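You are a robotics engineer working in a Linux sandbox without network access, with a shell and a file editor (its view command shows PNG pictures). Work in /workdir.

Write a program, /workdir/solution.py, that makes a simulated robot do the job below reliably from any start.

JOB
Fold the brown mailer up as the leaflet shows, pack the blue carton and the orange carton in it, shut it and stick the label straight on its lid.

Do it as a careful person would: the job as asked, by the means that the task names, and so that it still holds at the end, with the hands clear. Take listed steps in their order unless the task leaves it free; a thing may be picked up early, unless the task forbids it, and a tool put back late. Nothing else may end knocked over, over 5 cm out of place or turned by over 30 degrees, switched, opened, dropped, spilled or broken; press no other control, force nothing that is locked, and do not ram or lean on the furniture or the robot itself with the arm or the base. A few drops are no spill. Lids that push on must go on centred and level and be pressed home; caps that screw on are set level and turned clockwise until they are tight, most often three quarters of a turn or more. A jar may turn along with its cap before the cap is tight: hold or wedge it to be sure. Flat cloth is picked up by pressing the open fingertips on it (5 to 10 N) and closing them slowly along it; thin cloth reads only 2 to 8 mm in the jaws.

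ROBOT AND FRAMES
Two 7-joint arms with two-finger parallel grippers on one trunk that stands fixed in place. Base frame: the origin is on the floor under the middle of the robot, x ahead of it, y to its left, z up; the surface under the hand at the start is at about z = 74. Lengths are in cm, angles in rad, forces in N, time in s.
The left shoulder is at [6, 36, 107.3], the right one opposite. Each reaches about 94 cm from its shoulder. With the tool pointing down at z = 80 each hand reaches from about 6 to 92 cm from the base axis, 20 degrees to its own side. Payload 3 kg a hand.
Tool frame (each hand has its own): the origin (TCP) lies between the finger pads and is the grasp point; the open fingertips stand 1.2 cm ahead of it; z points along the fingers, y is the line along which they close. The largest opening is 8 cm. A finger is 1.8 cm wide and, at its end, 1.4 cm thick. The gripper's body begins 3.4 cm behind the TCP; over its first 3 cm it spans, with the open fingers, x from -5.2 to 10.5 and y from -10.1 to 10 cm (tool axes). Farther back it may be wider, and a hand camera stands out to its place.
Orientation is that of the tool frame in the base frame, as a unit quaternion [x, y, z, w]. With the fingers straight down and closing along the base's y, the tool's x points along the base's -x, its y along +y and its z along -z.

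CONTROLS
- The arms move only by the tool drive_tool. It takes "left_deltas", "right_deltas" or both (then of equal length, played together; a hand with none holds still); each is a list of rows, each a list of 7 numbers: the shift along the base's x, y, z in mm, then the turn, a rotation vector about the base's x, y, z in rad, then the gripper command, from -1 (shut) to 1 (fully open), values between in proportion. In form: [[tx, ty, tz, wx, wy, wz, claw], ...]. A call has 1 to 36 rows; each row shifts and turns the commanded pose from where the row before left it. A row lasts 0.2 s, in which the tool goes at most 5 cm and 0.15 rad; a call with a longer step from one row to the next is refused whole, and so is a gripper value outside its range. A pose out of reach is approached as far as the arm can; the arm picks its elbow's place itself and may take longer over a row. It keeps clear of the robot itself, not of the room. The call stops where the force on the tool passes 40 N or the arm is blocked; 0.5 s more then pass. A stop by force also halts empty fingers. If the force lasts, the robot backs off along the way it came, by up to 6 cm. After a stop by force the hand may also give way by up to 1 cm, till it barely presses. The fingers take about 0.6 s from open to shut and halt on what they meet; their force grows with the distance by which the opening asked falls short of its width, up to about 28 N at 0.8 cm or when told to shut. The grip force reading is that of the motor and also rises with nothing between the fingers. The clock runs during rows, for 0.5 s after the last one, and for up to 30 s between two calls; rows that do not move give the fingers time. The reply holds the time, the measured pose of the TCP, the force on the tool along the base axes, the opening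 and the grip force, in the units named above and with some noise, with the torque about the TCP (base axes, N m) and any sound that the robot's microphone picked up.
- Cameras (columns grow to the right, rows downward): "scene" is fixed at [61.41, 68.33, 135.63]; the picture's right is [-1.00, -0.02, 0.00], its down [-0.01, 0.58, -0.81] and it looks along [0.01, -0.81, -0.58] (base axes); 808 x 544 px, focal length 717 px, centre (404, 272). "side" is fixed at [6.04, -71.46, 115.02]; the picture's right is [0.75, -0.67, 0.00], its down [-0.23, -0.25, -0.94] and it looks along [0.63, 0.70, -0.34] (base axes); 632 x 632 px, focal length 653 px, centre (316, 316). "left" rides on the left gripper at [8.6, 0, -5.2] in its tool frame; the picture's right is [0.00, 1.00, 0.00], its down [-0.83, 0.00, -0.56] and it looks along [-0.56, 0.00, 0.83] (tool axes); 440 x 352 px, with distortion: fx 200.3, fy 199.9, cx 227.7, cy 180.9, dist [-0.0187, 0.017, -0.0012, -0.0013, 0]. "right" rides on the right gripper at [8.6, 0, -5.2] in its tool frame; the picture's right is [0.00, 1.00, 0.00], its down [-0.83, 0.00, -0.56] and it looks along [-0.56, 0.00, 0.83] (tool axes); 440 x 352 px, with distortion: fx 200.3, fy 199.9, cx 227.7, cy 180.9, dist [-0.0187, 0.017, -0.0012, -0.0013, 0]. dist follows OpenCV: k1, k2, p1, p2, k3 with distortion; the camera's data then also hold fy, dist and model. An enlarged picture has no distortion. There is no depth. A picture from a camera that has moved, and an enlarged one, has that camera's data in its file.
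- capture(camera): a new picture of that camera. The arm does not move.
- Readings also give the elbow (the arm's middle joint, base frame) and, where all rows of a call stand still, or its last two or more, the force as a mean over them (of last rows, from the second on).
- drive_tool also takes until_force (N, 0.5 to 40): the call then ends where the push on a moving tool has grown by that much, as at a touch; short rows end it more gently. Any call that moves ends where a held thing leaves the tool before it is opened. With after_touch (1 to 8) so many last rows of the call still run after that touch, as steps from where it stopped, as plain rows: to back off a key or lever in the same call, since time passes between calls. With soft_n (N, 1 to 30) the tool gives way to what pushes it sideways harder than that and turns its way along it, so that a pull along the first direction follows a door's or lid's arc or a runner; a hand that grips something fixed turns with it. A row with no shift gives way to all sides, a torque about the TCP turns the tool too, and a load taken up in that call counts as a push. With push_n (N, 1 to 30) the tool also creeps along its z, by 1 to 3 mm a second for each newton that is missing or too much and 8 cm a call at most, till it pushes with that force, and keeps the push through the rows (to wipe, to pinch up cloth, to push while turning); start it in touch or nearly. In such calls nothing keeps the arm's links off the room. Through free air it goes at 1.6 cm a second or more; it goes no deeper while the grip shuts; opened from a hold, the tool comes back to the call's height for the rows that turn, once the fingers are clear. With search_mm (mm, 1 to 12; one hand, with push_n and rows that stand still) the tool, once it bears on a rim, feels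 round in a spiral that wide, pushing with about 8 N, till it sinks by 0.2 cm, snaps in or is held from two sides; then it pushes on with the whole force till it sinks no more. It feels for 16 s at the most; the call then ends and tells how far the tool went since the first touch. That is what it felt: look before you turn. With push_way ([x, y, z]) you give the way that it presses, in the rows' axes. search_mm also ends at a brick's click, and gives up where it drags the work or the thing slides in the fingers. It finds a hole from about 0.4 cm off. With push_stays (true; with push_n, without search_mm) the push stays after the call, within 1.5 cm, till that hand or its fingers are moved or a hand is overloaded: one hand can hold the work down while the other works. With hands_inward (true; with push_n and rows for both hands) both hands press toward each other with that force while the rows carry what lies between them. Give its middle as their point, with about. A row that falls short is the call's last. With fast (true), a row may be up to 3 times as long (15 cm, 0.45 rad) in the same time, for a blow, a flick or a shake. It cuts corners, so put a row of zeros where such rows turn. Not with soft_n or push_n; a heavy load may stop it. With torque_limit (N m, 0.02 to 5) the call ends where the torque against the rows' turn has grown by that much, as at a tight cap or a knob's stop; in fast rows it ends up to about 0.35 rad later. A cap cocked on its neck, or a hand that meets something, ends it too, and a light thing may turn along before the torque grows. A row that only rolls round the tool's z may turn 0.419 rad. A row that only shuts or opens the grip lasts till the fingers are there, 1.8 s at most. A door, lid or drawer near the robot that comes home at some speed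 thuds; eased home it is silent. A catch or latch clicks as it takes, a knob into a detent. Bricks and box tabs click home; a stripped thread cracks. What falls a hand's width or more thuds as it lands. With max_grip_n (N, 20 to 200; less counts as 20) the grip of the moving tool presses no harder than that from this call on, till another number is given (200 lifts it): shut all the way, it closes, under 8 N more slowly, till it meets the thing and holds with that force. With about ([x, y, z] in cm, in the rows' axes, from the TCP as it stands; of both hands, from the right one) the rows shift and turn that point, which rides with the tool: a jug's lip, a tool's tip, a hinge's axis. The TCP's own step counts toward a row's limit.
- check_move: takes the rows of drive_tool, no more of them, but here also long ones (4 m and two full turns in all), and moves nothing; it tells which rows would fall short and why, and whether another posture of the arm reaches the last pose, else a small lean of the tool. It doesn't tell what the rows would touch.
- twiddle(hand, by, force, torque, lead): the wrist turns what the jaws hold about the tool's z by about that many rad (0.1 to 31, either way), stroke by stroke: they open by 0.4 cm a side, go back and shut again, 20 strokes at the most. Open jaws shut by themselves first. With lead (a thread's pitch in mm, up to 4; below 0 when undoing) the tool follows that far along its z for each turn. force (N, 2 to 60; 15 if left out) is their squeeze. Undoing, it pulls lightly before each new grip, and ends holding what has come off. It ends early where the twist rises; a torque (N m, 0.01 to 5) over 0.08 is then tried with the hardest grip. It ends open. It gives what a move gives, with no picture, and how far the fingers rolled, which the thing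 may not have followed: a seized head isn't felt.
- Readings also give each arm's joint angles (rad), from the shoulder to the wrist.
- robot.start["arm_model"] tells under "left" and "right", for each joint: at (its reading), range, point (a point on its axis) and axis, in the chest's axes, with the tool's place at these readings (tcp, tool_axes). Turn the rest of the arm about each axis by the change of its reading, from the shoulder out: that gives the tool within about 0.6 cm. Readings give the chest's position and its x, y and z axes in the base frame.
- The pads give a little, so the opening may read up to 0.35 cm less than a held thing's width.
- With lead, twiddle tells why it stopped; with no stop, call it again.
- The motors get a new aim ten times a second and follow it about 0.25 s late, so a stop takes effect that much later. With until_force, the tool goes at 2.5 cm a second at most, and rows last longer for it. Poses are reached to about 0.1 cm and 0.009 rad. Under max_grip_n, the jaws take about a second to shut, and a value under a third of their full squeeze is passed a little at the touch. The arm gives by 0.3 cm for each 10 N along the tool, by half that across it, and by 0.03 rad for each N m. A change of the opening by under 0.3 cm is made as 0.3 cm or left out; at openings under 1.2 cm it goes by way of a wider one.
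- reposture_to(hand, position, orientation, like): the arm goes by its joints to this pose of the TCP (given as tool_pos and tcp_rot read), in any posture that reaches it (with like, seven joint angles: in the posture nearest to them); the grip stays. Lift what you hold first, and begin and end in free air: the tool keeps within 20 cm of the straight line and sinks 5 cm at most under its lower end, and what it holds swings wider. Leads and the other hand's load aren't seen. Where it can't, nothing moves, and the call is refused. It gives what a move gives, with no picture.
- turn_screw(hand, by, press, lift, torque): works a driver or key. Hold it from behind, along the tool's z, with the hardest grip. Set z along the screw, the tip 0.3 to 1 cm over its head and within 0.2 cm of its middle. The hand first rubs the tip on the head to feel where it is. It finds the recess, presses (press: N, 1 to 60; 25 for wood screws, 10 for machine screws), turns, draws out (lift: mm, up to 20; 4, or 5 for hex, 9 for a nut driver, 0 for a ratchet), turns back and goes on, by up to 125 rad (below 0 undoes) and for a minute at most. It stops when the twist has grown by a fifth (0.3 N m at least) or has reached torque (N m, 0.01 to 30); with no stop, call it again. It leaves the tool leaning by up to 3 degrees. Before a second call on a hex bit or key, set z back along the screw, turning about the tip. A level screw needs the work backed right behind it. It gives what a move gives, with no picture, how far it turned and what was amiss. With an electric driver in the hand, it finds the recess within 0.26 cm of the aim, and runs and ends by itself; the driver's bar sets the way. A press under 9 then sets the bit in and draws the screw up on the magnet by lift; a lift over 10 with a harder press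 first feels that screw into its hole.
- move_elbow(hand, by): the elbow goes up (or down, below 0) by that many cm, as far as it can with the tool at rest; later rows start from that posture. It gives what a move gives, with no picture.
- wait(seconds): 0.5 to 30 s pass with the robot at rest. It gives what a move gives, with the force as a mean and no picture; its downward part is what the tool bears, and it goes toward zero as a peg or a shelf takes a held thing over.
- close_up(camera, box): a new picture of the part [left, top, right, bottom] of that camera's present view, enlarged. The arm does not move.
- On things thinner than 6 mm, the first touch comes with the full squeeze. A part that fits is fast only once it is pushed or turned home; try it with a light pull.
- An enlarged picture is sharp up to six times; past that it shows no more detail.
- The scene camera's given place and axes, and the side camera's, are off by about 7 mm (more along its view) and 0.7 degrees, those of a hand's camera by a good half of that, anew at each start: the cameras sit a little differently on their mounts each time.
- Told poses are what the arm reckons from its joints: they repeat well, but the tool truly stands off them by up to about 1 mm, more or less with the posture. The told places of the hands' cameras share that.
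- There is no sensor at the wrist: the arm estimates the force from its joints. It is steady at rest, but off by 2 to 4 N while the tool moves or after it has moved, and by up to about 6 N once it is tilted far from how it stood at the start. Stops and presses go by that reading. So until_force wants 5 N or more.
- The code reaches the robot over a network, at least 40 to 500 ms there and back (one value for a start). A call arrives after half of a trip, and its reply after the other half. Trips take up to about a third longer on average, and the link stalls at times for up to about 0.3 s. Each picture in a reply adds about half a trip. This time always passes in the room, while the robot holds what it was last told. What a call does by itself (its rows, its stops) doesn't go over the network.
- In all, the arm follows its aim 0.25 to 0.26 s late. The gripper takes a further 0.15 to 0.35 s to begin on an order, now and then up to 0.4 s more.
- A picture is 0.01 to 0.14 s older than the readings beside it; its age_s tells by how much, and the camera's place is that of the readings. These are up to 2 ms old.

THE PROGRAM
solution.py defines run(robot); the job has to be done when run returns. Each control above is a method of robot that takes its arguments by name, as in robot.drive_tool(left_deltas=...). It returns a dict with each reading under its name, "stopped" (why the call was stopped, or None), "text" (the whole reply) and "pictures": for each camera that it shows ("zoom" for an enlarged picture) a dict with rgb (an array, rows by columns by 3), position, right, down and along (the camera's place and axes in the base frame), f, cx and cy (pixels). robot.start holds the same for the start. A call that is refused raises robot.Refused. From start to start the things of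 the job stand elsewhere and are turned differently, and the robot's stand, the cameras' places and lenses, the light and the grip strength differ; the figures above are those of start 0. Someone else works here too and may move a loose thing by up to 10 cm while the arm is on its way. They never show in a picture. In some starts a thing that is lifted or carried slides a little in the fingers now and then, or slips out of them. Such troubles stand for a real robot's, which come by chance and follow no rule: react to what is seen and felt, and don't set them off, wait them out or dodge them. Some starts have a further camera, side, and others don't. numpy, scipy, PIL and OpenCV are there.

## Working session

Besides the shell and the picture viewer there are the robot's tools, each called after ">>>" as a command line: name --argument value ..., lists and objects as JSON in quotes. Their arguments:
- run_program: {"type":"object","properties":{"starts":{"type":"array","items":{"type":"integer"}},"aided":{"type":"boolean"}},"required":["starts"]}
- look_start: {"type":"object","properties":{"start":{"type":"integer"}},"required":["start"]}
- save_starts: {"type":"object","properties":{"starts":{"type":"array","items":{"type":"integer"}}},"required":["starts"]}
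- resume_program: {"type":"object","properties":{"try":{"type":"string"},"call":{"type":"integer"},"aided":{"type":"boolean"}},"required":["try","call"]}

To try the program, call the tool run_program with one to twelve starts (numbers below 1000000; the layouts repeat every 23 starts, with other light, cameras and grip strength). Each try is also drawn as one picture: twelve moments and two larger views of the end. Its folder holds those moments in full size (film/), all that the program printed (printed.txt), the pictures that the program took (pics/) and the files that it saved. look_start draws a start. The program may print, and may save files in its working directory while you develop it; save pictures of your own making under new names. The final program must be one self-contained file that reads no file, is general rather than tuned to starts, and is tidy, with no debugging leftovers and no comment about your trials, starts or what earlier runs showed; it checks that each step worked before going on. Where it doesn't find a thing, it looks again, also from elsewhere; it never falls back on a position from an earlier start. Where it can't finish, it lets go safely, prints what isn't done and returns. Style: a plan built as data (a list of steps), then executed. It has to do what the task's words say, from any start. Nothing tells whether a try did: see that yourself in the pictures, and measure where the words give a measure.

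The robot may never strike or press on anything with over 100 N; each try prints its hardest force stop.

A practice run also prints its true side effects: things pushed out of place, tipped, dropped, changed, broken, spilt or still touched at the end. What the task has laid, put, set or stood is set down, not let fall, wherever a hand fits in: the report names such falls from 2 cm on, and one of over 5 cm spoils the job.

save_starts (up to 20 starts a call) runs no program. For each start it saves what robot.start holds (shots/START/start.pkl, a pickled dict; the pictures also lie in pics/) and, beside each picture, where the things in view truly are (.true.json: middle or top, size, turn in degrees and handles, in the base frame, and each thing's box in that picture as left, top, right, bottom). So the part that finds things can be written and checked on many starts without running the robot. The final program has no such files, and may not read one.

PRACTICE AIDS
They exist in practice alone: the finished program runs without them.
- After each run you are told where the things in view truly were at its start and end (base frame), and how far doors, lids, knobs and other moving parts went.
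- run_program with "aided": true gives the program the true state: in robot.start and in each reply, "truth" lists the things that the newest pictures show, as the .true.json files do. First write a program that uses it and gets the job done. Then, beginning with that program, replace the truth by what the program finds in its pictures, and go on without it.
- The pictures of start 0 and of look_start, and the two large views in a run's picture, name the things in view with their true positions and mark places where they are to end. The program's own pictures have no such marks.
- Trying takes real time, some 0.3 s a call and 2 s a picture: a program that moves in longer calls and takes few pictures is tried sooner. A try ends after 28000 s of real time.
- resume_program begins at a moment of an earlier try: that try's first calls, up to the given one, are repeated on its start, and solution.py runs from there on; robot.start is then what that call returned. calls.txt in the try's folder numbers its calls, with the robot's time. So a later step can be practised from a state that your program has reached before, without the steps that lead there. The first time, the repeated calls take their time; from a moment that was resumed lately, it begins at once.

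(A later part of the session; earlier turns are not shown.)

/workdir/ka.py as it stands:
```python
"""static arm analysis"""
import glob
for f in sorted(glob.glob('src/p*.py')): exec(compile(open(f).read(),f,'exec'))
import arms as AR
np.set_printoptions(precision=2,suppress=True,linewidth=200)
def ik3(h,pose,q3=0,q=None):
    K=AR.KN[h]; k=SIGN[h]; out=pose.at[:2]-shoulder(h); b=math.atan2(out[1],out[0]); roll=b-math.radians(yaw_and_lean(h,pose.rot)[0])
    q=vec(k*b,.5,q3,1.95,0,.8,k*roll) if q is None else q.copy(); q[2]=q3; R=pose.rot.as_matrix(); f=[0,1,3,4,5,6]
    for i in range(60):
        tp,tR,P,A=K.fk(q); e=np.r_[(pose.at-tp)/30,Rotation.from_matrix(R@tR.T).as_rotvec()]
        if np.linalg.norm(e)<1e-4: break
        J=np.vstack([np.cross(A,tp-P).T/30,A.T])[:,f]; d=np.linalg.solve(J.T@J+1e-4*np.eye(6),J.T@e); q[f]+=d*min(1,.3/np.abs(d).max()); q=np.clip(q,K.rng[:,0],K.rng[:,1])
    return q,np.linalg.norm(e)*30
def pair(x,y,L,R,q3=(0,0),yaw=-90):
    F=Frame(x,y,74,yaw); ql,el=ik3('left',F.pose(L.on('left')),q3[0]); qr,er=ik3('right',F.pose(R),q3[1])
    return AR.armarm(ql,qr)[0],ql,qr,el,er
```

```bash
cd /workdir && cat src/p8.py src/p9.py
```

```text
# ---------------------------------------------------------------- the job

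TABLE_HEIGHT = 74.0
HOME_X = 63.0
CARTON_SLOTS = {"blue": -4.0, "orange": 2.5}
LABEL_X = 3.0
SIDE_CREASES = ("outer", "top", "inner")
TUCKING = ((46, 87), (50, 90), (54, 98), (58, 107), (62, 114), (65, 114), (68, 108), (72, 102))


class Job:
    """What is known of the things on the table, and the actions that fold and pack the mailer."""

    def __init__(self, robot):
        self.robot, self.arms = robot, Arms(robot)
        self.mounts, self.views, self.overviews = {}, [], 0
        self.box, self.cartons, self.label = {}, {}, None
        self.table = self.obstacles = self.site = self.bench = self.keep_out = None
        self.parked, self.clicked, self.locked = set(), set(), set()

    # ------------------------------------------------ moving in the mailer's frame

    def move(self, hand, way, other_way=None, **options):
        """Move one hand, or both, through right-hand poses of the mailer's frame."""
        frame, ways = Frame(**self.box), {hand: way, OTHER[hand]: other_way}
        self.arms.move({hand: [frame.pose(pose.on(hand)) for pose in way]
                        for hand, way in ways.items() if way}, **options)

    def here(self, hand):
        return Frame(**self.box).local_pose(self.arms.aim[hand]).on(hand)

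    def go_home(self):
        """Both hands go up, out and to where their cameras see the mailer."""
        middle = Frame(**self.box).point(SPIN_CENTRE)[1] if self.box else 0
        frame, ways = Frame(HOME_X, np.clip(middle, -26, 10), TABLE_HEIGHT, FACING), {}
        for hand in HANDS:
            now = frame.local_pose(self.arms.aim[hand]).on(hand)
            raised = now.level(max(now.at[2], 14))
            ways[hand] = [frame.pose(pose.on(hand))
                          for pose in (raised, raised.shifted(x=max(20 - raised.at[0], 0)), HOME)]
        try:
            self.arms.move(ways, dwell=0.2)
        except Trouble:
            self.let_go()
            for hand in HANDS:
                self.arms.reposture(hand, ways[hand][-1])
            self.arms.move({hand: way[-1:] for hand, way in ways.items()}, dwell=0.2)
        for hand in HANDS:
            self.arms.settle(hand)
            self.arms.square_elbow(hand)

    def let_go(self):
        """Open fingers that hold something, and draw each low hand back along its fingers."""
        for hand in HANDS:
            self.arms.settle(hand)
            now = self.arms.pose(hand)
            if now.at[2] < TABLE_HEIGHT + 18:
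                gap = min(now.gap + 1.5, 8) if now.gap > 0.15 else 0
                with suppress(Trouble):
                    self.arms.move({hand: [now.opened(gap)]}, dwell=0.6)
                    self.arms.move({hand: [Pose(now.at - 8 * now.rot.apply(Z), now.rot, gap)]}, 8)
                self.arms.settle(hand)

    def hold_down(self, hand, pose, force=16):
        self.confirm(hand)
        self.land(hand, pose, force)

    def land(self, hand, pose, force):
        """Land the open fingertips on the card and keep it pressed to the table."""
        self.move(hand, [pose.shifted(z=0.6)], speed=8)
        self.arms.feel(hand, Frame(**self.box).pose(pose.shifted(z=-0.6).on(hand)))
        self.arms.press(hand, force, 1)

    def take_wall(self, hand, grip, other_way=None):
        """Come from above and in front, and shut the fingers on the front wall."""
        before = grip.shifted(y=-2).opened(6)
        self.move(hand, [before.shifted(x=8, z=12), before.shifted(z=7)], other_way)
        self.confirm(hand)
        self.move(hand, [before, grip.opened(2)], speed=10)
        self.move(hand, [grip], dwell=0.2)
        if not 0.08 < self.arms.pose(hand).gap < 0.7:
            raise Trouble("the front wall is not between the fingers")

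    def leave_wall(self, hand):
        grip = self.here(hand).opened(2)
        self.move(hand, [grip], dwell=0.4)
        self.move(hand, [grip.shifted(y=-0.3, z=3.2), grip.shifted(y=-2, z=7)], speed=12)

    # ------------------------------------------------ looking

    def capture(self, camera):
        self.arms.call(self.robot.capture, camera=camera)
        return View(camera, self.arms.reading["pictures"][camera], self.mounts.get(camera, np.zeros(6)))

    def overview(self):
        """Pictures of the whole table from several places, each time from new ones."""
        views = [self.capture("scene")]
        sway = (0, 8, -8)[self.overviews % 3]
        self.overviews += 1
        for x, y, z, yaw, lean in ((48, 26, 35, 0, 0), (60, 28, 33, 45, 0), (63, 21, 32, 100, 12)):
            self.arms.move({hand: [Pose(vec(x + sway / 2, sway - 5 - s * y, TABLE_HEIGHT + z),
                                        attitude(s * yaw, 0, s * lean), 8)] for hand, s in SIGN.items()},
                           dwell=0.2)
            views += [self.capture(hand) for hand in HANDS]
        return views

    def survey(self):
        """Find the things, the table and what is in the way, and choose where to work."""
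        views = self.overview()
        self.box = find_mailer(views, dict(z=TABLE_HEIGHT, yaw=0), 180)
        self.go_home()
        views += [self.capture(hand) for hand in HANDS]
        self.calibrate(views)
        self.table, edge = find_table(views, TABLE_HEIGHT)
        around = self.table & (room_left(footprint(mailer_solids(self.box))) > 1.5)
        self.cartons = {colour: find_carton(views, colour, TABLE_HEIGHT, around) for colour in CARTON_SLOTS}
        self.label = find_label(views, TABLE_HEIGHT, around)
        cartons = footprint([block(*CARTON)(carton)[0] for carton in self.cartons.values()])
        hidden = around & (from_above(views, "table", TABLE_HEIGHT) == 0) & (room_left(cartons) > 2.5)
        self.obstacles = (ndimage.binary_opening(hidden, iterations=2)
                          | footprint(block(*LABEL, 0)(self.label) + feeder_top(self.label)))
        self.site, self.bench, self.keep_out = choose_sites(self.box, edge, self.table, self.obstacles, self.cartons)

    def calibrate(self, views):
        """Fit the flat mailer, and with it the cameras' mounts, to the pictures."""
        fit, match = fit_outline(views, [view.mask("card") for view in views], mailer_solids, self.box,
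                                 dict(x=2, y=2, yaw=4) | mount_errors(views, 0.4), (14, 10, 6, 4, 3, 2, 2))
        if match < 0.5:
            raise Trouble("the mailer's outline is not as expected")
        self.box = {name: fit[name] for name in self.box}
        for view in views:
            view.mount = self.mounts[view.camera] = view.mount + [fit[view.camera, i] for i in range(6)]

    def look(self):
        """Measure the mailer's place and folds; if it is not found, search the table and look again."""
        loose = [name for name in PANELS if name in self.box and name not in self.locked]
        for least in (0.55, 0.45, 0.35):
            self.go_home()
            self.views = [self.capture(hand) for hand in HANDS]
            box, match = track_mailer(self.views, self.box, loose)
            if match > least:
                self.box = box
                return self.note_locks()
            self.box = find_mailer(self.overview(), self.box, 80 if loose else 180)
        raise Trouble("the mailer does not look as it should")

    def note_locks(self):
        """A locked side no longer moves, and with two of them neither do the front and back walls."""
        sides = [side for side in HANDS if self.side_is_locked(side)]
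        self.locked = {f"{side} {name}" for side in sides for name in (*SIDE_CREASES, "front ear", "back ear")}
        self.locked |= {"front", "back"} if len(sides) == 2 else set()
        self.box.update(dict.fromkeys(self.locked, 90))

    def confirm(self, *hands):
        """Make sure, just before a touch, that the mailer is still where it was."""
        box, match = fit_mailer([self.capture(hand) for hand in hands], self.box, ())
        if match < 0.25 or not is_near(box, self.box, 0.9, 0.9, 4):
            raise Trouble("the mailer has moved")

    # ------------------------------------------------ cartons

    def pick(self, colour):
        """Take the carton, looking at it from close above until it is seen to stay; returns the grip."""
        room = room_left(self.obstacles)
        for _ in range(3):
            before = self.cartons[colour]
            above = Frame(**before).pose(carton_grip(before, room)).opened(8).shifted(z=10)
            self.arms.move({"right": [above.level(self.arms.aim["right"].at[2]), above]}, dwell=0.2)
            carton = self.cartons[colour] = self.find_again(colour)
            if math.hypot(carton["x"] - before["x"], carton["y"] - before["y"]) < 2:
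                break
        grip = carton_grip(carton, room)
        pose = Frame(**carton).pose(grip)
        wide, tight = pose.opened(min(grip.gap + 2.4, 8)), pose.opened(grip.gap - 0.8)
        self.arms.move({"right": [wide.shifted(z=1.8)]}, 12)
        if self.arms.feel("right", wide, 2.5):
            raise Trouble("a finger has landed on the carton")
        self.capture("right")
        self.arms.move({"right": [tight]}, dwell=0.4)
        self.arms.move({"right": [tight.shifted(z=2)]}, 10)
        self.check_carton_held()
        return grip

    def find_again(self, colour):
        """Where the carton is now, seen from the right hand or else in an overview."""
        around = self.table & ~footprint(mailer_solids(self.box))
        try:
            return find_carton([self.capture("right")], colour, TABLE_HEIGHT, around)
        except Trouble:
            self.go_home()
            carton = find_carton(self.overview(), colour, TABLE_HEIGHT, around)
            self.go_home()
            return carton

    def check_carton_held(self):
        if self.arms.pose("right").gap < self.arms.aim["right"].gap + 0.3:
            raise Trouble("the carton is not in the fingers")

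    def set_down(self, pose):
        self.check_carton_held()
        self.arms.move({"right": [pose.shifted(z=1.2)]}, 8)
        self.arms.feel("right", pose.shifted(z=-0.8))
        landed = self.arms.aim["right"].opened(min(pose.gap + 1.5, 8))
        self.arms.move({"right": [landed]}, dwell=0.4)
        self.arms.move({"right": [landed.shifted(z=2.5)]}, 10)

    def out_of_the_way(self, colour):
        return colour in self.parked or lies_clear(self.cartons[colour], self.keep_out)

    def park(self, colour, grip=None):
        """Put the carton on the nearest free spot that the work does not need."""
        grip, room = grip or self.pick(colour), room_left(self.obstacles)
        held = self.arms.aim["right"].shifted(z=1.5)
        place, _ = parking_place(colour, self.cartons, self.keep_out, self.table, room)
        goals = [Frame(**dict(place, yaw=place["yaw"] + turn)).pose(grip).opened(held.gap) for turn in (0, 180)]
        goal = max(goals, key=lambda goal: min(comfort("right", goal, room), 1) - (goal.rot * held.rot.inv()).magnitude() / 9)
        self.arms.move({"right": [held, goal.shifted(z=3.5)]})
        self.check_carton_held()
        self.cartons[colour] = place
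        self.set_down(goal)
        self.parked.add(colour)

    def is_packed(self, colour):
        return area_seen(self.views, colour, self.box, rectangle(-7.5, 7.5, -5, 5), CARD + CARTON[2]) > 5

    def pack(self, colour):
        """Lower the carton in where the fingers have room, and push it on to its place."""
        slot, grip = CARTON_SLOTS[colour], self.pick(colour)
        if grip.at[2] < 2 or grip.gap > CARTON[0]:
            self.park(colour, grip)
            raise Trouble("the carton had to be brought nearer first")
        goal = Pose(vec(np.clip(slot, -2.5, 2.5), -0.2, 2 + CARD), stance(), grip.gap - 0.8)
        self.move("right", [self.here("right").level(4), goal._replace(at=vec(22, -3, 5))])
        self.check_carton_held()
        self.move("right", [goal._replace(at=vec(18, -2, 8.7)), goal.shifted(y=-1.2).level(8.7), goal.level(7)])
        self.set_down(Frame(**self.box).pose(goal))
        if slot < goal.at[0]:
            pusher = goal.opened(0).shifted(x=4.3, z=0.2)
            self.move("right", [pusher.shifted(z=2.5), pusher, pusher.shifted(x=slot + 3.65 - pusher.at[0]),
                                pusher.shifted(x=-1.5)], speed=8)
        self.move("right", [self.here("right").level(8), goal.shifted(y=-2).level(14).opened(8)])

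    # ------------------------------------------------ the folds

    def slide(self):
        """Cage the flat mailer between two fingertips and slide it toward the table's edge."""
        cage, route = choose_slide(self.box, self.site, room_left(self.obstacles))

        def poses(states, slack):
            holds = {hand: in_nook(states, *hold, slack) for hand, hold in cage.items()}
            return {hand: [hold._replace(at=at) for at in hold.at] for hand, hold in holds.items()}

        self.arms.move({hand: [pose.shifted(z=17), pose.shifted(z=9)] for hand, (pose,) in poses(route[:1], 0.9).items()})
        self.confirm(*cage)
        landing = poses([self.box], 0.9)
        self.arms.move({hand: [pose.shifted(z=1)] for hand, (pose,) in landing.items()}, 12)
        self.arms.move(landing, 2, until_force=8)
        self.arms.move({hand: way + poses(route[-1:], 0.7)[hand] for hand, way in poses(route, 0.2).items()}, 9)
        self.box.update(route[-1])

    def fold_front(self):
        """Fold the overhanging front wall well past upright, so that it springs back to upright."""
        hand, fold = "right" if self.box["y"] > 0 else "left", self.box.get("front", 0)
        rest, start = on_card(1.5, 1.5, stance(180, back=26)), ramp(fold - 12)
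        self.move(hand, [start.shifted(10, -6, 16), start.shifted(0, -6, 10)],
                  [rest.shifted(10, 0, 14), rest.shifted(z=5)])
        self.hold_down(OTHER[hand], rest, 20)
        self.move(hand, [start.shifted(y=-4), start], speed=15)
        self.box.update({"front": 85, "left front ear": -15, "right front ear": -15})
        self.move(hand, [ramp(angle) for angle in steps(fold, 140, 10)], speed=8)
        self.arms.press(hand, 24, 7)
        self.arms.ease_off(hand, 1.5)
        self.move(hand, [self.here(hand).shifted(0, -1.5, 1.5), ramp(80).shifted(0, -3, 6)], speed=12)
        self.arms.ease_off(OTHER[hand])

    def raise_back(self):
        """Tilt the mailer by its front wall, get a finger under the lid, and raise the back wall."""
        grip, start = wall_grip(3, self.box["front"]), under_wing(26)
        self.take_wall("left", grip, [Pose(vec(25, 14, 16), stance(), 0), start.shifted(7, 0, 4)])
        self.move("left", [grip.turned(about(Y, tilt), 20 * X) for tilt in (6, 12, 17)],
                  [start.shifted(x=6)], speed=8, dwell=0.4)
        self.box.update({"back": 42, "lid": 5, "left wing": 0, "right wing": 5})
        self.move("right", [start], speed=8)
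        resting = grip.turned(about(X, 13), vec(0, -FLOOR_EDGE, -0.2))
        self.move("left", [resting], speed=5, dwell=0.2)
< truncated lines 287-323 >
...wall("right")

    def fold_ears(self, hand):
        """Sweep this side's ears inward, well past square, while the other hand holds its flap."""
        walls = {end: np.clip(self.box[name], 78, 88) for end, name in ((1, "back"), (-1, "front"))}
        start = on_ear(1, -30, walls[1])
        self.move(hand, [Pose(vec(24, 6, 18), stance(30, 15), 8), start.shifted(5, 0, 9)],
                  [ON_FLAP.shifted(z=10), ON_FLAP.shifted(z=5)])
        self.hold_down(OTHER[hand], ON_FLAP)
        self.box.update({f"{hand} back ear": 86, f"{hand} front ear": 86})
        self.move(hand, [start.shifted(x=5), start.shifted(x=2.5), start], speed=12)
        self.move(hand, [on_ear(1, fold, walls[1]) for fold in steps(0, 150, 13)], speed=6, dwell=5)
        rest, start = on_ear(1, 78, walls[1]), on_ear(-1, -28, walls[-1])
        self.move(hand, [on_ear(1, fold, walls[1]) for fold in steps(150, 78, 18)]
                  + [rest.shifted(0, -0.5, 2), rest.shifted(1, -1.5, 7)], speed=12)
        self.move(hand, [start.shifted(0, -1, 8), start.shifted(y=-1), start])
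        self.move(hand, [on_ear(-1, fold, walls[-1]) for fold in steps(-28, 145, 12)], speed=7, dwell=5)
        self.move(hand, [on_ear(-1, fold, walls[-1]) for fold in steps(145, 70, 18)]
                  + [on_ear(-1, 70, walls[-1]).shifted(z=8)], speed=12)
        self.arms.ease_off(OTHER[hand])

    def side_turn(self, hand):
        """How far the side flap's three creases are folded in all."""
        return sum(self.box.get(f"{hand} {name}", 0) for name in SIDE_CREASES)

    def side_is_locked(self, hand):
        return hand in self.clicked and self.side_turn(hand) > 240

    def fold_side(self, hand):
        """Fold the side flap over the ears, roll its inner wall down and lock it."""
        outer, turn = self.box.get(f"{hand} outer", 0), self.side_turn(hand)
        self.take_wall(OTHER[hand], SIDE_GRIP)
        if turn < 240:
            self.clicked.discard(hand)
            if self.side_is_locked(OTHER[hand]) or self.box.get("lid", 0) > 2:
                self.nudge_lid(hand, -1, 38)
            else:
                self.nudge_lid(hand, 1, 20)
        self.box.update({f"{hand} {name}": 90 for name in SIDE_CREASES})
        if turn < 100:
            self.hook_flap(hand, (outer + turn) / 2)
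        if turn < 240:
            start = flap_roll(80)
            self.move(hand, [start.shifted(4, 0, 4), start.shifted(4, 0, -1.2), start.shifted(-2, 0, -0.5),
                             *map(flap_roll, steps(115, 150, 12))], speed=12)
            self.move(hand, [flap_roll(turn) for turn in steps(150, 240, 7)], speed=5)
        else:
            self.move(hand, [astride_side(8.3, 0, 4).level(12), astride_side(8.3, 0, 4)], speed=12)
        self.lock_side(hand)

    def nudge_lid(self, hand, way, lean):
        """Push the lid forward, which rights the back wall, or backward, out of a flap's way."""
        start = lid_nudge(way, -28)
        self.move(hand, [start.shifted(10, 0, 4), start.shifted(8, 0, 2), start])
        self.move(hand, [lid_nudge(way, angle) for angle in steps(-28, lean, 12)], speed=8, dwell=2)
        self.move(hand, [lid_nudge(way, angle) for angle in steps(lean, -15, 18)]
                  + [lid_nudge(way, -15).shifted(10, 0, 2)], speed=14)

    def hook_flap(self, hand, first):
        """Tilt the mailer to get a finger under the side flap, and bend the flap over the ears."""
        tilt, pivot = max(14 - first, 0), 9 if self.side_is_locked(OTHER[hand]) else 20

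        def finger(turn, angle):
            return flap_hook(turn).turned(about(Y, -angle), -pivot * X)

        def holder(angle):
            return SIDE_GRIP.turned(about(Y, angle), pivot * X)

        start = finger(first, tilt)
        self.move(hand, [start.shifted(4, 0, 7), start.shifted(4, 0, 2)])
        self.move(hand, [start.shifted(4, 0, -0.5)], [holder(angle) for angle in steps(0, tilt, 5)], speed=8, dwell=0.4)
        self.move(hand, [start.shifted(z=-0.5), start], speed=8)
        shares = steps(0, 1, 0.15)[1:]
        self.move(hand, [finger(first + 55 * share, tilt * (1 - share)) for share in shares],
                  [holder(tilt * (1 - share)) for share in shares], speed=6)
        self.move(hand, [flap_hook(turn) for turn in steps(first + 55, 190, 11)], speed=7, dwell=2)
        self.move(hand, [*map(flap_hook, steps(190, 100, 18)), flap_hook(100).shifted(2, 0, 3.5)], speed=12)

    def lock_side(self, hand):
        """Press the doubled wall's tabs home; if they do not click, again with the back wall righted."""
        holder, clicks = OTHER[hand], self.arms.clicks
        self.press_side(hand)
        if self.arms.clicks == clicks:
            self.leave_wall(holder)
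            start = lid_nudge(1, -28)
            self.move(holder, [start.shifted(9, -8, 4), start.shifted(8, 0, 2), start])
            self.move(holder, [lid_nudge(1, angle) for angle in steps(-28, 14, 12)], speed=6)
            self.press_side(hand)
            self.move(holder, [lid_nudge(1, -15), lid_nudge(1, -15).shifted(10, 0, 2)], speed=12)
        if self.arms.clicks > clicks:
            self.clicked.add(hand)
        self.move(hand, [self.here(hand).opened(7)], dwell=0.6)
        self.move(hand, [astride_side(8.5, 0, 7).level(10)], speed=12)
        if self.here(holder).at[2] < 6:
            self.leave_wall(holder)

    def press_side(self, hand):
        """Squeeze the doubled wall while rocking it, then press it down with the palm."""
        self.move(hand, [astride_side(8.05, -2, 2.3)], speed=3, dwell=0.2)
        self.move(hand, [astride_side(8.2, 3, 1.2), astride_side(8.4, 7, 0.5), astride_side(8.5, 12, 0.3),
                         astride_side(8.5, 0, 0.3)], speed=1, spin=9)
        self.move(hand, [astride_side(8.5, 0, 0.7)], dwell=0.4)
        self.arms.press(hand, 28, 2.4)
        self.arms.ease_off(hand, 0.7)

    def fold_wing(self, hand):
        """Sweep the wing forward and squeeze it against the lid."""
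        start = on_wing(-25)
        self.take_wall(OTHER[hand], wall_grip(3).shifted(z=-0.45),
                       [Pose(vec(27, 6, 22), stance(0, 20), 7), start.shifted(8, 0, 6)])
        self.box[f"{hand} wing"] = 85
        self.move(hand, [start.shifted(x=4), start], speed=12)
        self.move(hand, [on_wing(fold) for fold in steps(0, 135, 15)], speed=8)
        self.move(hand, [wing_squeeze(3.6), wing_squeeze(1.9)], speed=5, dwell=1.6)
        self.move(hand, [on_wing(130), on_wing(100), on_wing(70), on_wing(70).shifted(x=3)], speed=10)
        self.move(hand, [self.here(hand).shifted(x=10)], speed=15)
        self.leave_wall(OTHER[hand])

    def kink_tuck(self):
        """Take the tuck flap deep between the fingers and bend it forward."""
        fold = self.box.get("tuck", 0)
        start = tuck_grip(self.box.get("lid", 0), fold)
        self.move("left", [start.opened(8).shifted(x=10, z=7), start.opened(8).shifted(z=7)])
        self.confirm("left")
        self.box.update(lid=0, tuck=25)
        self.move("left", [start.opened(8)], speed=8)
        self.move("left", [start], dwell=0.2)
        self.move("left", [tuck_grip(-2, angle).shifted(z=-0.3) for angle in steps(fold, 52, 9)],
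                  speed=4, spin=20, dwell=2)
        self.move("left", [tuck_grip(-2, 40), tuck_grip(-2, 28)], speed=6)
        self.move("left", [tuck_grip(-2, 28).opened(8)], dwell=0.6)
        self.move("left", [tuck_grip(-2, 28).opened(8).shifted(y=-1.5, z=7)], speed=12)

    def fold_tuck(self):
        """Fold the kinked tuck flap down with the palm."""
        fold = self.box["tuck"]
        start = on_tuck_edge(self.box.get("lid", 0), fold).shifted(z=0.6)
        self.move("left", [start.shifted(x=10, z=6), start.shifted(z=6)])
        self.confirm("left")
        self.box.update(lid=2, tuck=48)
        self.move("left", [start], speed=8)
        self.move("left", [on_tuck_edge(4, angle) for angle in steps(fold + 10, 90, 9)], speed=3, dwell=1.6)
        self.move("left", [*(on_tuck_edge(4, angle) for angle in (75, 60, 45)), on_tuck_edge(4, 45).shifted(z=7)],
                  speed=10)

    def shut_lid(self):
        """Steer the tuck flap in behind the front wall, against a backstop, and press the lid home."""
        lid, fold = self.box["lid"], self.box["tuck"] - 3
        marks = [(lid + 12 * share ** 1.5, fold + (84 - fold) * share) for share in steps(0, 1, 0.34)]
        marks += [(angle, 85) for angle in range(18, 43, 6) if angle > lid + 14]
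        way = [steer(*mark, np.interp(mark[0], [0, 30], [10, 20])) for mark in marks]
        self.move("left", [way[0].shifted(8, 0.5, 5), way[0].shifted(0, 0.5, 4.2)],
                  [Pose(vec(26, 10, 18), stance(0, 20), 0), BACKSTOP.shifted(8, 3, 3), BACKSTOP.shifted(1, 2, 0)])
        self.confirm("left")
        self.box.update(lid=90, tuck=90)
        self.move("left", way, [BACKSTOP.shifted(1, 2, 0)] * min(len(way) - 1, 4) + [BACKSTOP], speed=6)
        self.move("left", [steer(angle, tuck) for angle, tuck in TUCKING if angle > marks[-1][0]], speed=3.5)
        self.move("left", [lid_push(lid) for lid in (72, 76, 80, 85, 89)], speed=5)
        self.move("left", [lid_push(89).level(12)], [BACKSTOP.shifted(1, 2, 0), BACKSTOP.shifted(10, 3, 6)], speed=10)
        thumb = Pose(vec(-1, -3.5, 6.65), stance(90), 0)
        self.move("left", [thumb.level(10), thumb], speed=6, dwell=2)

    # ------------------------------------------------ the label

    def label_is_on(self):
        return area_seen(self.views, "white", self.box, rectangle(-1, 7, -5, 5), LID_HINGE[2]) > 18

    def take_label(self):
        """Pinch the label's overhanging end and peel it off its feeder."""
        def pinch(y, z, gap):
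            rot = about(X, 33) * stance(-90)
            return Frame(**self.label).pose(Pose(vec(0, y, z) + gap / 2 * about(X, 33).apply(Y), rot, gap))

        above = Frame(**self.label).pose(Pose(vec(-2, -3, 14), about(X, 14) * stance(-90), 8))
        self.arms.move({"left": [above]}, dwell=0.2)
        view = self.capture("left")
        self.label = find_label([view], self.box["z"], self.table)
        self.label, _ = fit_label([view], block(*LABEL, 0), self.label, dict(x=1, y=1, yaw=6))
        self.arms.move({"left": [pinch(-8, 8, 2.8), pinch(-8, 0.1, 2.8)]})
        self.arms.move({"left": [pinch(-3.9, 0.1, 2.8)]}, 5)
        self.arms.move({"left": [pinch(-3.5, 0.8, 1.6)]}, 2, dwell=0.4)
        self.arms.move({"left": [pinch(-3.3, 1.4, 0)]}, 2, dwell=0.4)
        self.arms.move({"left": [pinch(-3.5, 2.5, 0), pinch(-4, 4.5, 0), pinch(-5, 7.5, 0), pinch(-6, 10.5, 0)]}, 3)
        self.arms.move({"left": [above.opened(0)]}, dwell=0.4)
        self.capture("left")

    def stick_label(self):
        """Lay the label from its free end, hold it down, let go and press it on."""
        self.take_label()
        laid = label_laying(1, -LABEL_X, 7.7)
        start = label_laying(0, -LABEL_X, 7.7)
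        self.move("left", [Pose(vec(0, -3, 21), stance(90), 0), start.shifted(z=6)],
                  [dab(LABEL_X, 2.5).shifted(16, 6, 10)])
        self.confirm("left", "right")
        self.move("left", [start.shifted(z=1)], speed=8)
        self.move("left", [start, laid], speed=3)
        hold = dab(LABEL_X, 2.3)
        self.move("right", [hold.shifted(6, 3, 4), hold.shifted(z=1)])
        self.move("right", [hold.shifted(z=-0.25)], speed=2, dwell=0.6)
        opened = laid.shifted(0, 0.55, 0.45).opened(1.4)
        self.move("left", [opened], speed=2, dwell=0.6)
        self.move("left", [opened.shifted(y=-3.5)], speed=2)
        self.move("left", [opened.shifted(0, -8, 5), HOME.opened(0)], speed=15)
        for x, y in ((0, 0), (0, -2.6), (-1.4, -2.6), (1.4, -2.6), (1.4, 2.6), (-1.4, 2.6)):
            press = dab(LABEL_X + x, y)
            self.move("right", [self.here("right").shifted(z=1), press.shifted(z=0.7), press.shifted(z=-0.3)],
                      speed=5, dwell=0.4)

# ---------------------------------------------------------------- the plan

Step = namedtuple("Step", "title action done tries", defaults=(3,))


def make_plan(job):
    """The steps in their order, each with the test that tells whether it has been achieved."""
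    def folded(least, *panels):
        return lambda: all(job.box.get(panel, 0) > least for panel in panels)

    plan = [Step("find the things", job.survey, lambda: job.keep_out is not None)]
    plan += [Step(f"move the {colour} carton aside", partial(job.park, colour), partial(job.out_of_the_way, colour))
             for colour in CARTON_SLOTS]
    plan += [
        Step("slide the mailer to the table's edge", job.slide, lambda: is_near(job.box, job.site, 0.9, 2.5, 4.5), 8),
        Step("fold the front wall up", job.fold_front, folded(72, "front")),
        Step("raise the back wall", job.raise_back, folded(28, "back")),
        Step("fold the back wall up", job.fold_back, folded(74, "back")),
        Step("draw the mailer to the bench", lambda: job.carry(job.bench), lambda: is_near(job.box, job.bench, 2, 3, 5)),
    ]
    plan += [Step(f"fold the {side} ears in", partial(job.fold_ears, side),
                  folded(62, f"{side} front ear", f"{side} back ear")) for side in HANDS[::-1]]
    plan += [Step(f"fold and lock the {side} side", partial(job.fold_side, side), partial(job.side_is_locked, side))
             for side in HANDS]
    plan += [Step(f"pack the {colour} carton", partial(job.pack, colour), partial(job.is_packed, colour))
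             for colour in CARTON_SLOTS]
    plan += [Step(f"fold the {side} wing", partial(job.fold_wing, side), folded(62, f"{side} wing"))
             for side in HANDS]
    plan += [
        Step("draw the mailer to the middle", lambda: job.carry(closing_place(job.bench)),
             lambda: is_near(job.box, closing_place(job.bench), 3, 3, 7)),
        Step("kink the tuck flap", job.kink_tuck, folded(17, "tuck")),
        Step("fold the tuck flap", job.fold_tuck, folded(38, "tuck")),
        Step("shut the lid", job.shut_lid, folded(82, "lid")),
        Step("stick the label on", job.stick_label, job.label_is_on),
    ]
    return plan


def carry_out(job, step):
    """Try a step until it is seen to be achieved."""
    for _ in range(step.tries):
        if step.done():
            return
        try:
            step.action()
        except Trouble as trouble:
            print(f"Could not {step.title} this time: {trouble}.")
            job.let_go()
        if job.box:
            job.look()
    if not step.done():
        raise Trouble("every try has failed")


def run(robot):
    job = Job(robot)
    plan = make_plan(job)
    for number, step in enumerate(plan):
        try:
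            carry_out(job, step)
        except Trouble as trouble:
            print(f"Stopped: {trouble}. Not done: {'; '.join(step.title for step in plan[number:])}.")
            with suppress(Trouble):
                job.let_go()
            return
    print("The mailer is folded, packed, shut and labelled.")
```

```bash
cd /workdir && cat src/p7.py; cat gx.py; cat t40.py
```

```text
# ---------------------------------------------------------------- where to work

FACING = -90
OVERHANG_SETBACK = 6.7
SPIN_CENTRE = vec(0, 6.3, 0)
NOOKS = {"front": (13.55, -5.3), "back": (13.55, 5.3), "tuck": (7.25, 21.15)}
NOOK_PAIRS = [("front", "back"), ("back", "front"), ("front", "tuck"), ("tuck", "front")]
HAND_OUTLINE = np.array([(x, y, -3.4) for x in (-2.9, 2.9) for y in steps(-10.3, 10.3, 2.5)]
                        + [(x, y, -5) for x in steps(-5.3, 11.3, 2.5) for y in (-1.5, 1.5)])
SOLE_HEIGHT = 0.11
SOLE = np.array([(x, y, 1.2) for x in steps(-0.9, 0.9, 0.15) for y in steps(-1.35, 1.35, 0.15)])

# What the mailer and the hands sweep over, at the table's edge and at the bench: first
# at the height of tall things, then at the height of the cartons.
EDGE_SWEEP = [rectangle(-31, 0, -3, 3), rectangle(-25, 22, -11, 11), rectangle(0, 32, 0, 28)]
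BENCH_SWEEP = [rectangle(-31, 31, -7, 5), rectangle(-26, 26, -13, 13), rectangle(0, 30, 0, 22)]
CLOSING_SWEEP = [rectangle(-11, 11, -13, 13), rectangle(0, 30, 0, 22)]
EDGE_LOW_SWEEP = [rectangle(0, 28, 10, 20.5)]
CARRY_SWEEP = [rectangle(-21, 21, -6, 7)]
BENCH_LOW_SWEEP = [rectangle(-20, 21, -13, 16), rectangle(0, 30, -3.5, 2.5)]


def room_left(taken):
    return ndimage.distance_transform_edt(~taken) * CELL


def swept(outlines, *states):
    """The cells under these outlines as their frame goes straight from state to state."""
    return footprint([np.vstack([Frame(**state).point(prism(outline, 0, 0)) for state in states])
                      for outline in outlines])


def slide_route(box, site):
    """The flat mailer's states as it is shifted, turned on a spot within easy reach, and put on the site."""
    def line(first, last):
        return np.linspace(first, last, 1 + math.ceil(np.linalg.norm(last - first) / 1.5))

    start, end = (Frame(**state).point(SPIN_CENTRE) for state in (box, site))
    turn = wrap(site["yaw"] - box["yaw"])
    spot = end - X * np.clip(end[0] - 55, 0, 6) * (abs(turn) > 15)
    marks = [(centre, box["yaw"]) for centre in line(start, spot)]
    marks += [(spot, box["yaw"] + angle) for angle in steps(0, turn, 4)[1:]]
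    marks += [(centre, box["yaw"] + turn) for centre in line(spot, end)[1:]]
    return [dict(zip("xyz", centre - about(Z, yaw).apply(SPIN_CENTRE)), yaw=yaw) for centre, yaw in marks]


def slide_sweep(box, site):
    flat = np.vstack([panel.corners for panel in PANELS.values()])
    return footprint([Frame(**state).point(flat) for state in slide_route(box, site)])


def closing_place(bench):
    """The place nearest to the bench at which the left hand reaches over the upright lid."""
    return dict(bench, y=max(bench["y"], -10))


def carton_keep_out(site, bench):
    """Where no carton may lie: in the way of the folding, or to be fetched past the upright lid."""
    lid = Frame(**bench).point([12, 6, 0])[:2] - shoulder("right")
    out = GRID - shoulder("right")
    reach = np.linalg.norm(out, axis=2)
    along, beside = out @ lid / reach, out @ [lid[1], -lid[0]] / reach
    return (swept(EDGE_LOW_SWEEP, site) | swept(CARRY_SWEEP, site, bench) | swept(BENCH_LOW_SWEEP, bench)
            | ((along < reach) & (beside < 6)) | (reach > 83) | (reach < 35))


def carton_with(margin):
    return block(CARTON[0] + 2 * margin, CARTON[1] + 2 * margin, CARTON[2])


def lies_clear(carton, keep_out):
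    return not (footprint(carton_with(0.3)(carton)) & keep_out).any()


def parking_place(colour, cartons, keep_out, table, room):
    """The nearest place for this carton off the cells to be kept free, and what speaks against it."""
    carton = cartons[colour]
    others = footprint([carton_with(2)(other)[0] for name, other in cartons.items() if name != colour])
    drawbacks = (keep_out + 20 * (others | ~table)) * CELL ** 2
    costs = np.array([covered(drawbacks, carton_with(1), yaw) for yaw in (0, 90)])
    costs += np.linalg.norm(GRID - [carton["x"], carton["y"]], axis=2) / 30 + (12 - room).clip(0)
    costs += 5 * (np.linalg.norm(GRID - shoulder("right"), axis=2) - 75).clip(0)
    turn, *cell = np.unravel_index(costs.argmin(), costs.shape)
    return dict(zip("xy", GRID[tuple(cell)]), z=carton["z"], yaw=90 * turn), costs.min()


def choose_sites(box, edge, table, obstacles, cartons):
    """The mailer's place at the table's edge, its place for the later folds, and the cells they need."""
    choices, room = [], room_left(obstacles)
    for y in (*range(-30, -1, 2), *range(2, 15, 2)):
        site = dict(x=edge + OVERHANG_SETBACK, y=y, z=box["z"], yaw=FACING)
        on_the_way = slide_sweep(box, site)
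        for x in {max(site["x"], x) for x in (57, 58.5, 61)}:
            bench = dict(site, x=x)
            blocked = (on_the_way | swept(EDGE_SWEEP, site) | swept(BENCH_SWEEP, site, bench)
                       | swept(CLOSING_SWEEP, closing_place(bench))) & obstacles
            keep_out, places = on_the_way | carton_keep_out(site, bench) | ~table, dict(cartons)
            cost = blocked.sum() / 2 + 0.3 * abs(abs(y) - 8) + 0.5 * abs(x - 58)
            for colour in cartons:
                if not lies_clear(cartons[colour], keep_out):
                    places[colour], drawback = parking_place(colour, places, keep_out, table, room)
                    cost += 1 + 2 * drawback
            choices.append((cost, site, bench, keep_out))
    return min(choices, key=lambda choice: choice[0])[1:]


def comfort(hand, pose, room):
    """By about how many cm a low hand keeps within reach and off tall things; it may have many places."""
    reach = np.linalg.norm(pose.at[..., :2] - shoulder(hand), axis=-1)
    yaw = yaw_and_lean(hand, pose.rot)[0] * SIGN[hand]
    clearance = value_at(room, pose.at[..., None, :] + pose.rot.apply(HAND_OUTLINE)).min(-1)
    margin = np.min([reach - 30, spare_reach(hand, pose) - 1.2, clearance - 1], 0)
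    return np.minimum(margin, min(yaw + 50, 225 - yaw) / 5)


def in_nook(states, nook, side, rot, slack):
    """Closed fingertips on the table, in a concave corner of the flat mailer, for each of its states."""
    sole = rot.apply(SOLE)
    depth = sole[:, 2].min()
    sole = sole[sole[:, 2] < depth + 0.2] * [1, 1, 0]
    corner = vec(SIGN[side] * NOOKS[nook][0], NOOKS[nook][1], 0)
    x, y, z, yaw = np.array([[state[name] for name in ("x", "y", "z", "yaw")] for state in states]).T
    turns = Rotation.from_rotvec(np.outer(np.radians(yaw), Z)).as_matrix()
    outward = np.sign(corner)
    offsets = outward * (slack - (sole @ turns * outward).min(1))
    return Pose(np.c_[x, y, z - depth + SOLE_HEIGHT] + np.einsum("nij,nj->ni", turns, corner + offsets), rot, 0)


def stretch_kept(margins):
    """For how many states the margins stay positive, and the least margin among them."""
    margins = np.minimum.accumulate(margins)
    return (margins >= 0).sum(), margins[margins >= 0].min(initial=3)


def best_hold(route, room, hand, nook, side, rots=None):
    """The hold in this nook that the hand can keep longest, with its margins and places."""
    holds = []
    for rot in rots or [attitude(SIGN[hand] * yaw) for yaw in (0, 30, 60, 90, 120, 150, 180, -30)]:
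        pose = in_nook(route, nook, side, rot, 0.9)
        margins = comfort(hand, pose, room)
        holds.append((stretch_kept(margins), (nook, side, rot), margins, pose.at[:, :2]))
    return max(holds, key=lambda hold: hold[0])[1:]


def choose_cage(route, room):
    """The two opposite nooks by which the hands take the mailer farthest along its route.

    Returns each hand's nook, side and orientation, and the part of the route that they cover.
    """
    def beside_arm(hand, own, other):
        arm, out = own - shoulder(hand), other - shoulder(hand)
        return SIGN[hand] * (arm[:, 0] * out[:, 1] - arm[:, 1] * out[:, 0]) / np.linalg.norm(arm, axis=1)

    cages = []
    for nooks, sides in product(NOOK_PAIRS, (HANDS, HANDS[::-1])):
        holds, margins, (left, right) = zip(*map(partial(best_hold, route, room), HANDS, nooks, sides))
        apart = np.maximum(beside_arm("left", left, right), beside_arm("right", right, left))
        cages.append((stretch_kept(np.min([*margins, apart - 17], 0)), dict(zip(HANDS, holds))))
    (count, _), cage = max(cages, key=lambda cage: cage[0])
    return cage, route[:count]


def choose_slide(box, site, room):
    """A cage if one makes headway; else one finger's short push toward the middle, after which one does."""
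    whole = slide_route(box, site)
    cage, route = choose_cage(whole, room)
    if len(route) >= min(len(whole), 4):
        return cage, route
    pushes = []
    for hand, nook, side, lean in product(HANDS, NOOKS, HANDS, (0, 9, 18)):
        way = Frame(**box).turn.apply(SPIN_CENTRE - [SIGN[side] * NOOKS[nook][0], NOOKS[nook][1], 0])
        route = [dict(box, x=box["x"] + x, y=box["y"] + y)
                 for x, y, _ in np.outer(steps(0, 5.5, 1.5), way / np.linalg.norm(way))]
        leaning = [about(Z, math.degrees(math.atan2(way[1], way[0]))) * attitude(yaw, lean) for yaw in (0, 180)]
        hold, margins, _ = best_hold(route, room, hand, nook, side, lean and leaning)
        if margins.min() >= 0 and room[footprint(mailer_solids(route[-1]))].min() > 0:
            onward = choose_cage(slide_route(route[-1], site), room)[1]
            distance = math.hypot(route[-1]["x"] - site["x"], route[-1]["y"] - site["y"])
            pushes.append((len(onward) - lean / 9 - distance, {hand: hold}, route))
    if not pushes:
        raise Trouble("there is no room for a finger beside the mailer")
    return max(pushes, key=lambda push: push[0])[1:]


def carton_grip(carton, room):
    """The right hand's best grip, in the carton's frame: upright across its short side if possible."""
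    def merit(grip):
        pose = Frame(**carton).pose(grip)
        yaw, *lean = yaw_and_lean("right", pose.rot)
        return (min(comfort("right", pose, room), 1) - abs(yaw - 30) / 900
                - np.linalg.norm(lean) / 60 - 0.3 * (grip.gap > CARTON[0]))

    return max((Pose(about(Z, yaw).apply([0, -0.4 + lean / 25, 2 - lean / 150]),
                     about(Z, yaw) * stance(back=lean), CARTON[yaw // 90 % 2])
                for yaw in (0, 90, 180, 270) for lean in (0, 20, 34)), key=merit)
from dry import *
import ka
def gaps(state,R=None,L=None,lim=9,skip=('tip',)):
    ang={SHORT[k]:v for k,v in state.items()}; B=geom.box(ang)+[geom.bx('table',(-45,45),(-45,50),(0,3))]; out=[]
    Hs=[geom.hand(t,*q) for t,q in(('L',L and L.on('left')),('R',R)) if q is not None]
    for H in Hs:
        for a in H:
            if not any(k in a.name for k in skip): out+=[(round(float(geom.dist(a,b)),2),a.name,b.name) for b in B]
    if len(Hs)==2: out+=[(round(float(geom.dist(a,b)),2),a.name,b.name) for a in Hs[0] for b in Hs[1]]
    return sorted(out)
from gx import *
from multiprocessing import Pool
def S(f): return {'front':84,'back':f,'lid':0,'right back ear':-max(f-122,0)*1.5,'left back ear':-max(f-122,0)*1.5,'right wing':2}
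F=Frame(61,8,74,-90)
def att(az,lean,roll): return about(Z,az)*stance(roll,out=lean)
def work(a):
    f,r=a; res=[];out_=[]
    for az,lean,roll,x in product(range(0,91,10),range(26,76,7),range(-180,180,15),(7,)):
        p=touching(*on_wall(1,f,x,r),att(az,lean,roll)); sp=spare_reach('right',F.pose(p)); y=yaw_and_lean('right',F.pose(p).rot)[0]
        if sp<-5 or not -60<y<225: continue
        res.append((sp,az,lean,roll,x,p))
    for sp,az,lean,roll,x,p in sorted(res,key=lambda r:-r[0]):
        if (p.at+p.rot.apply([[11,0,-5.3],[0,10.2,-3.6],[0,-10.2,-3.6],[-5.3,0,-4.6]]))[:,2].min()<.6: continue
        g=gaps(S(f),p)
        if g[0][0]>-.1 and [x for x in g if 'shin' not in x[1]][0][0]>.3: out_.append(f'sp{sp:.1f} az{az} l{lean} r{roll} {g[0][1][1:]}/{g[0][2]}={g[0][0]};')
        if len(out_)>3: break
    return f'{f} r{r}: '+' '.join(out_)
for o in Pool(2).map(work,list(product((62,80,100,120,144),(6.3,8,11)))): print(o)
```

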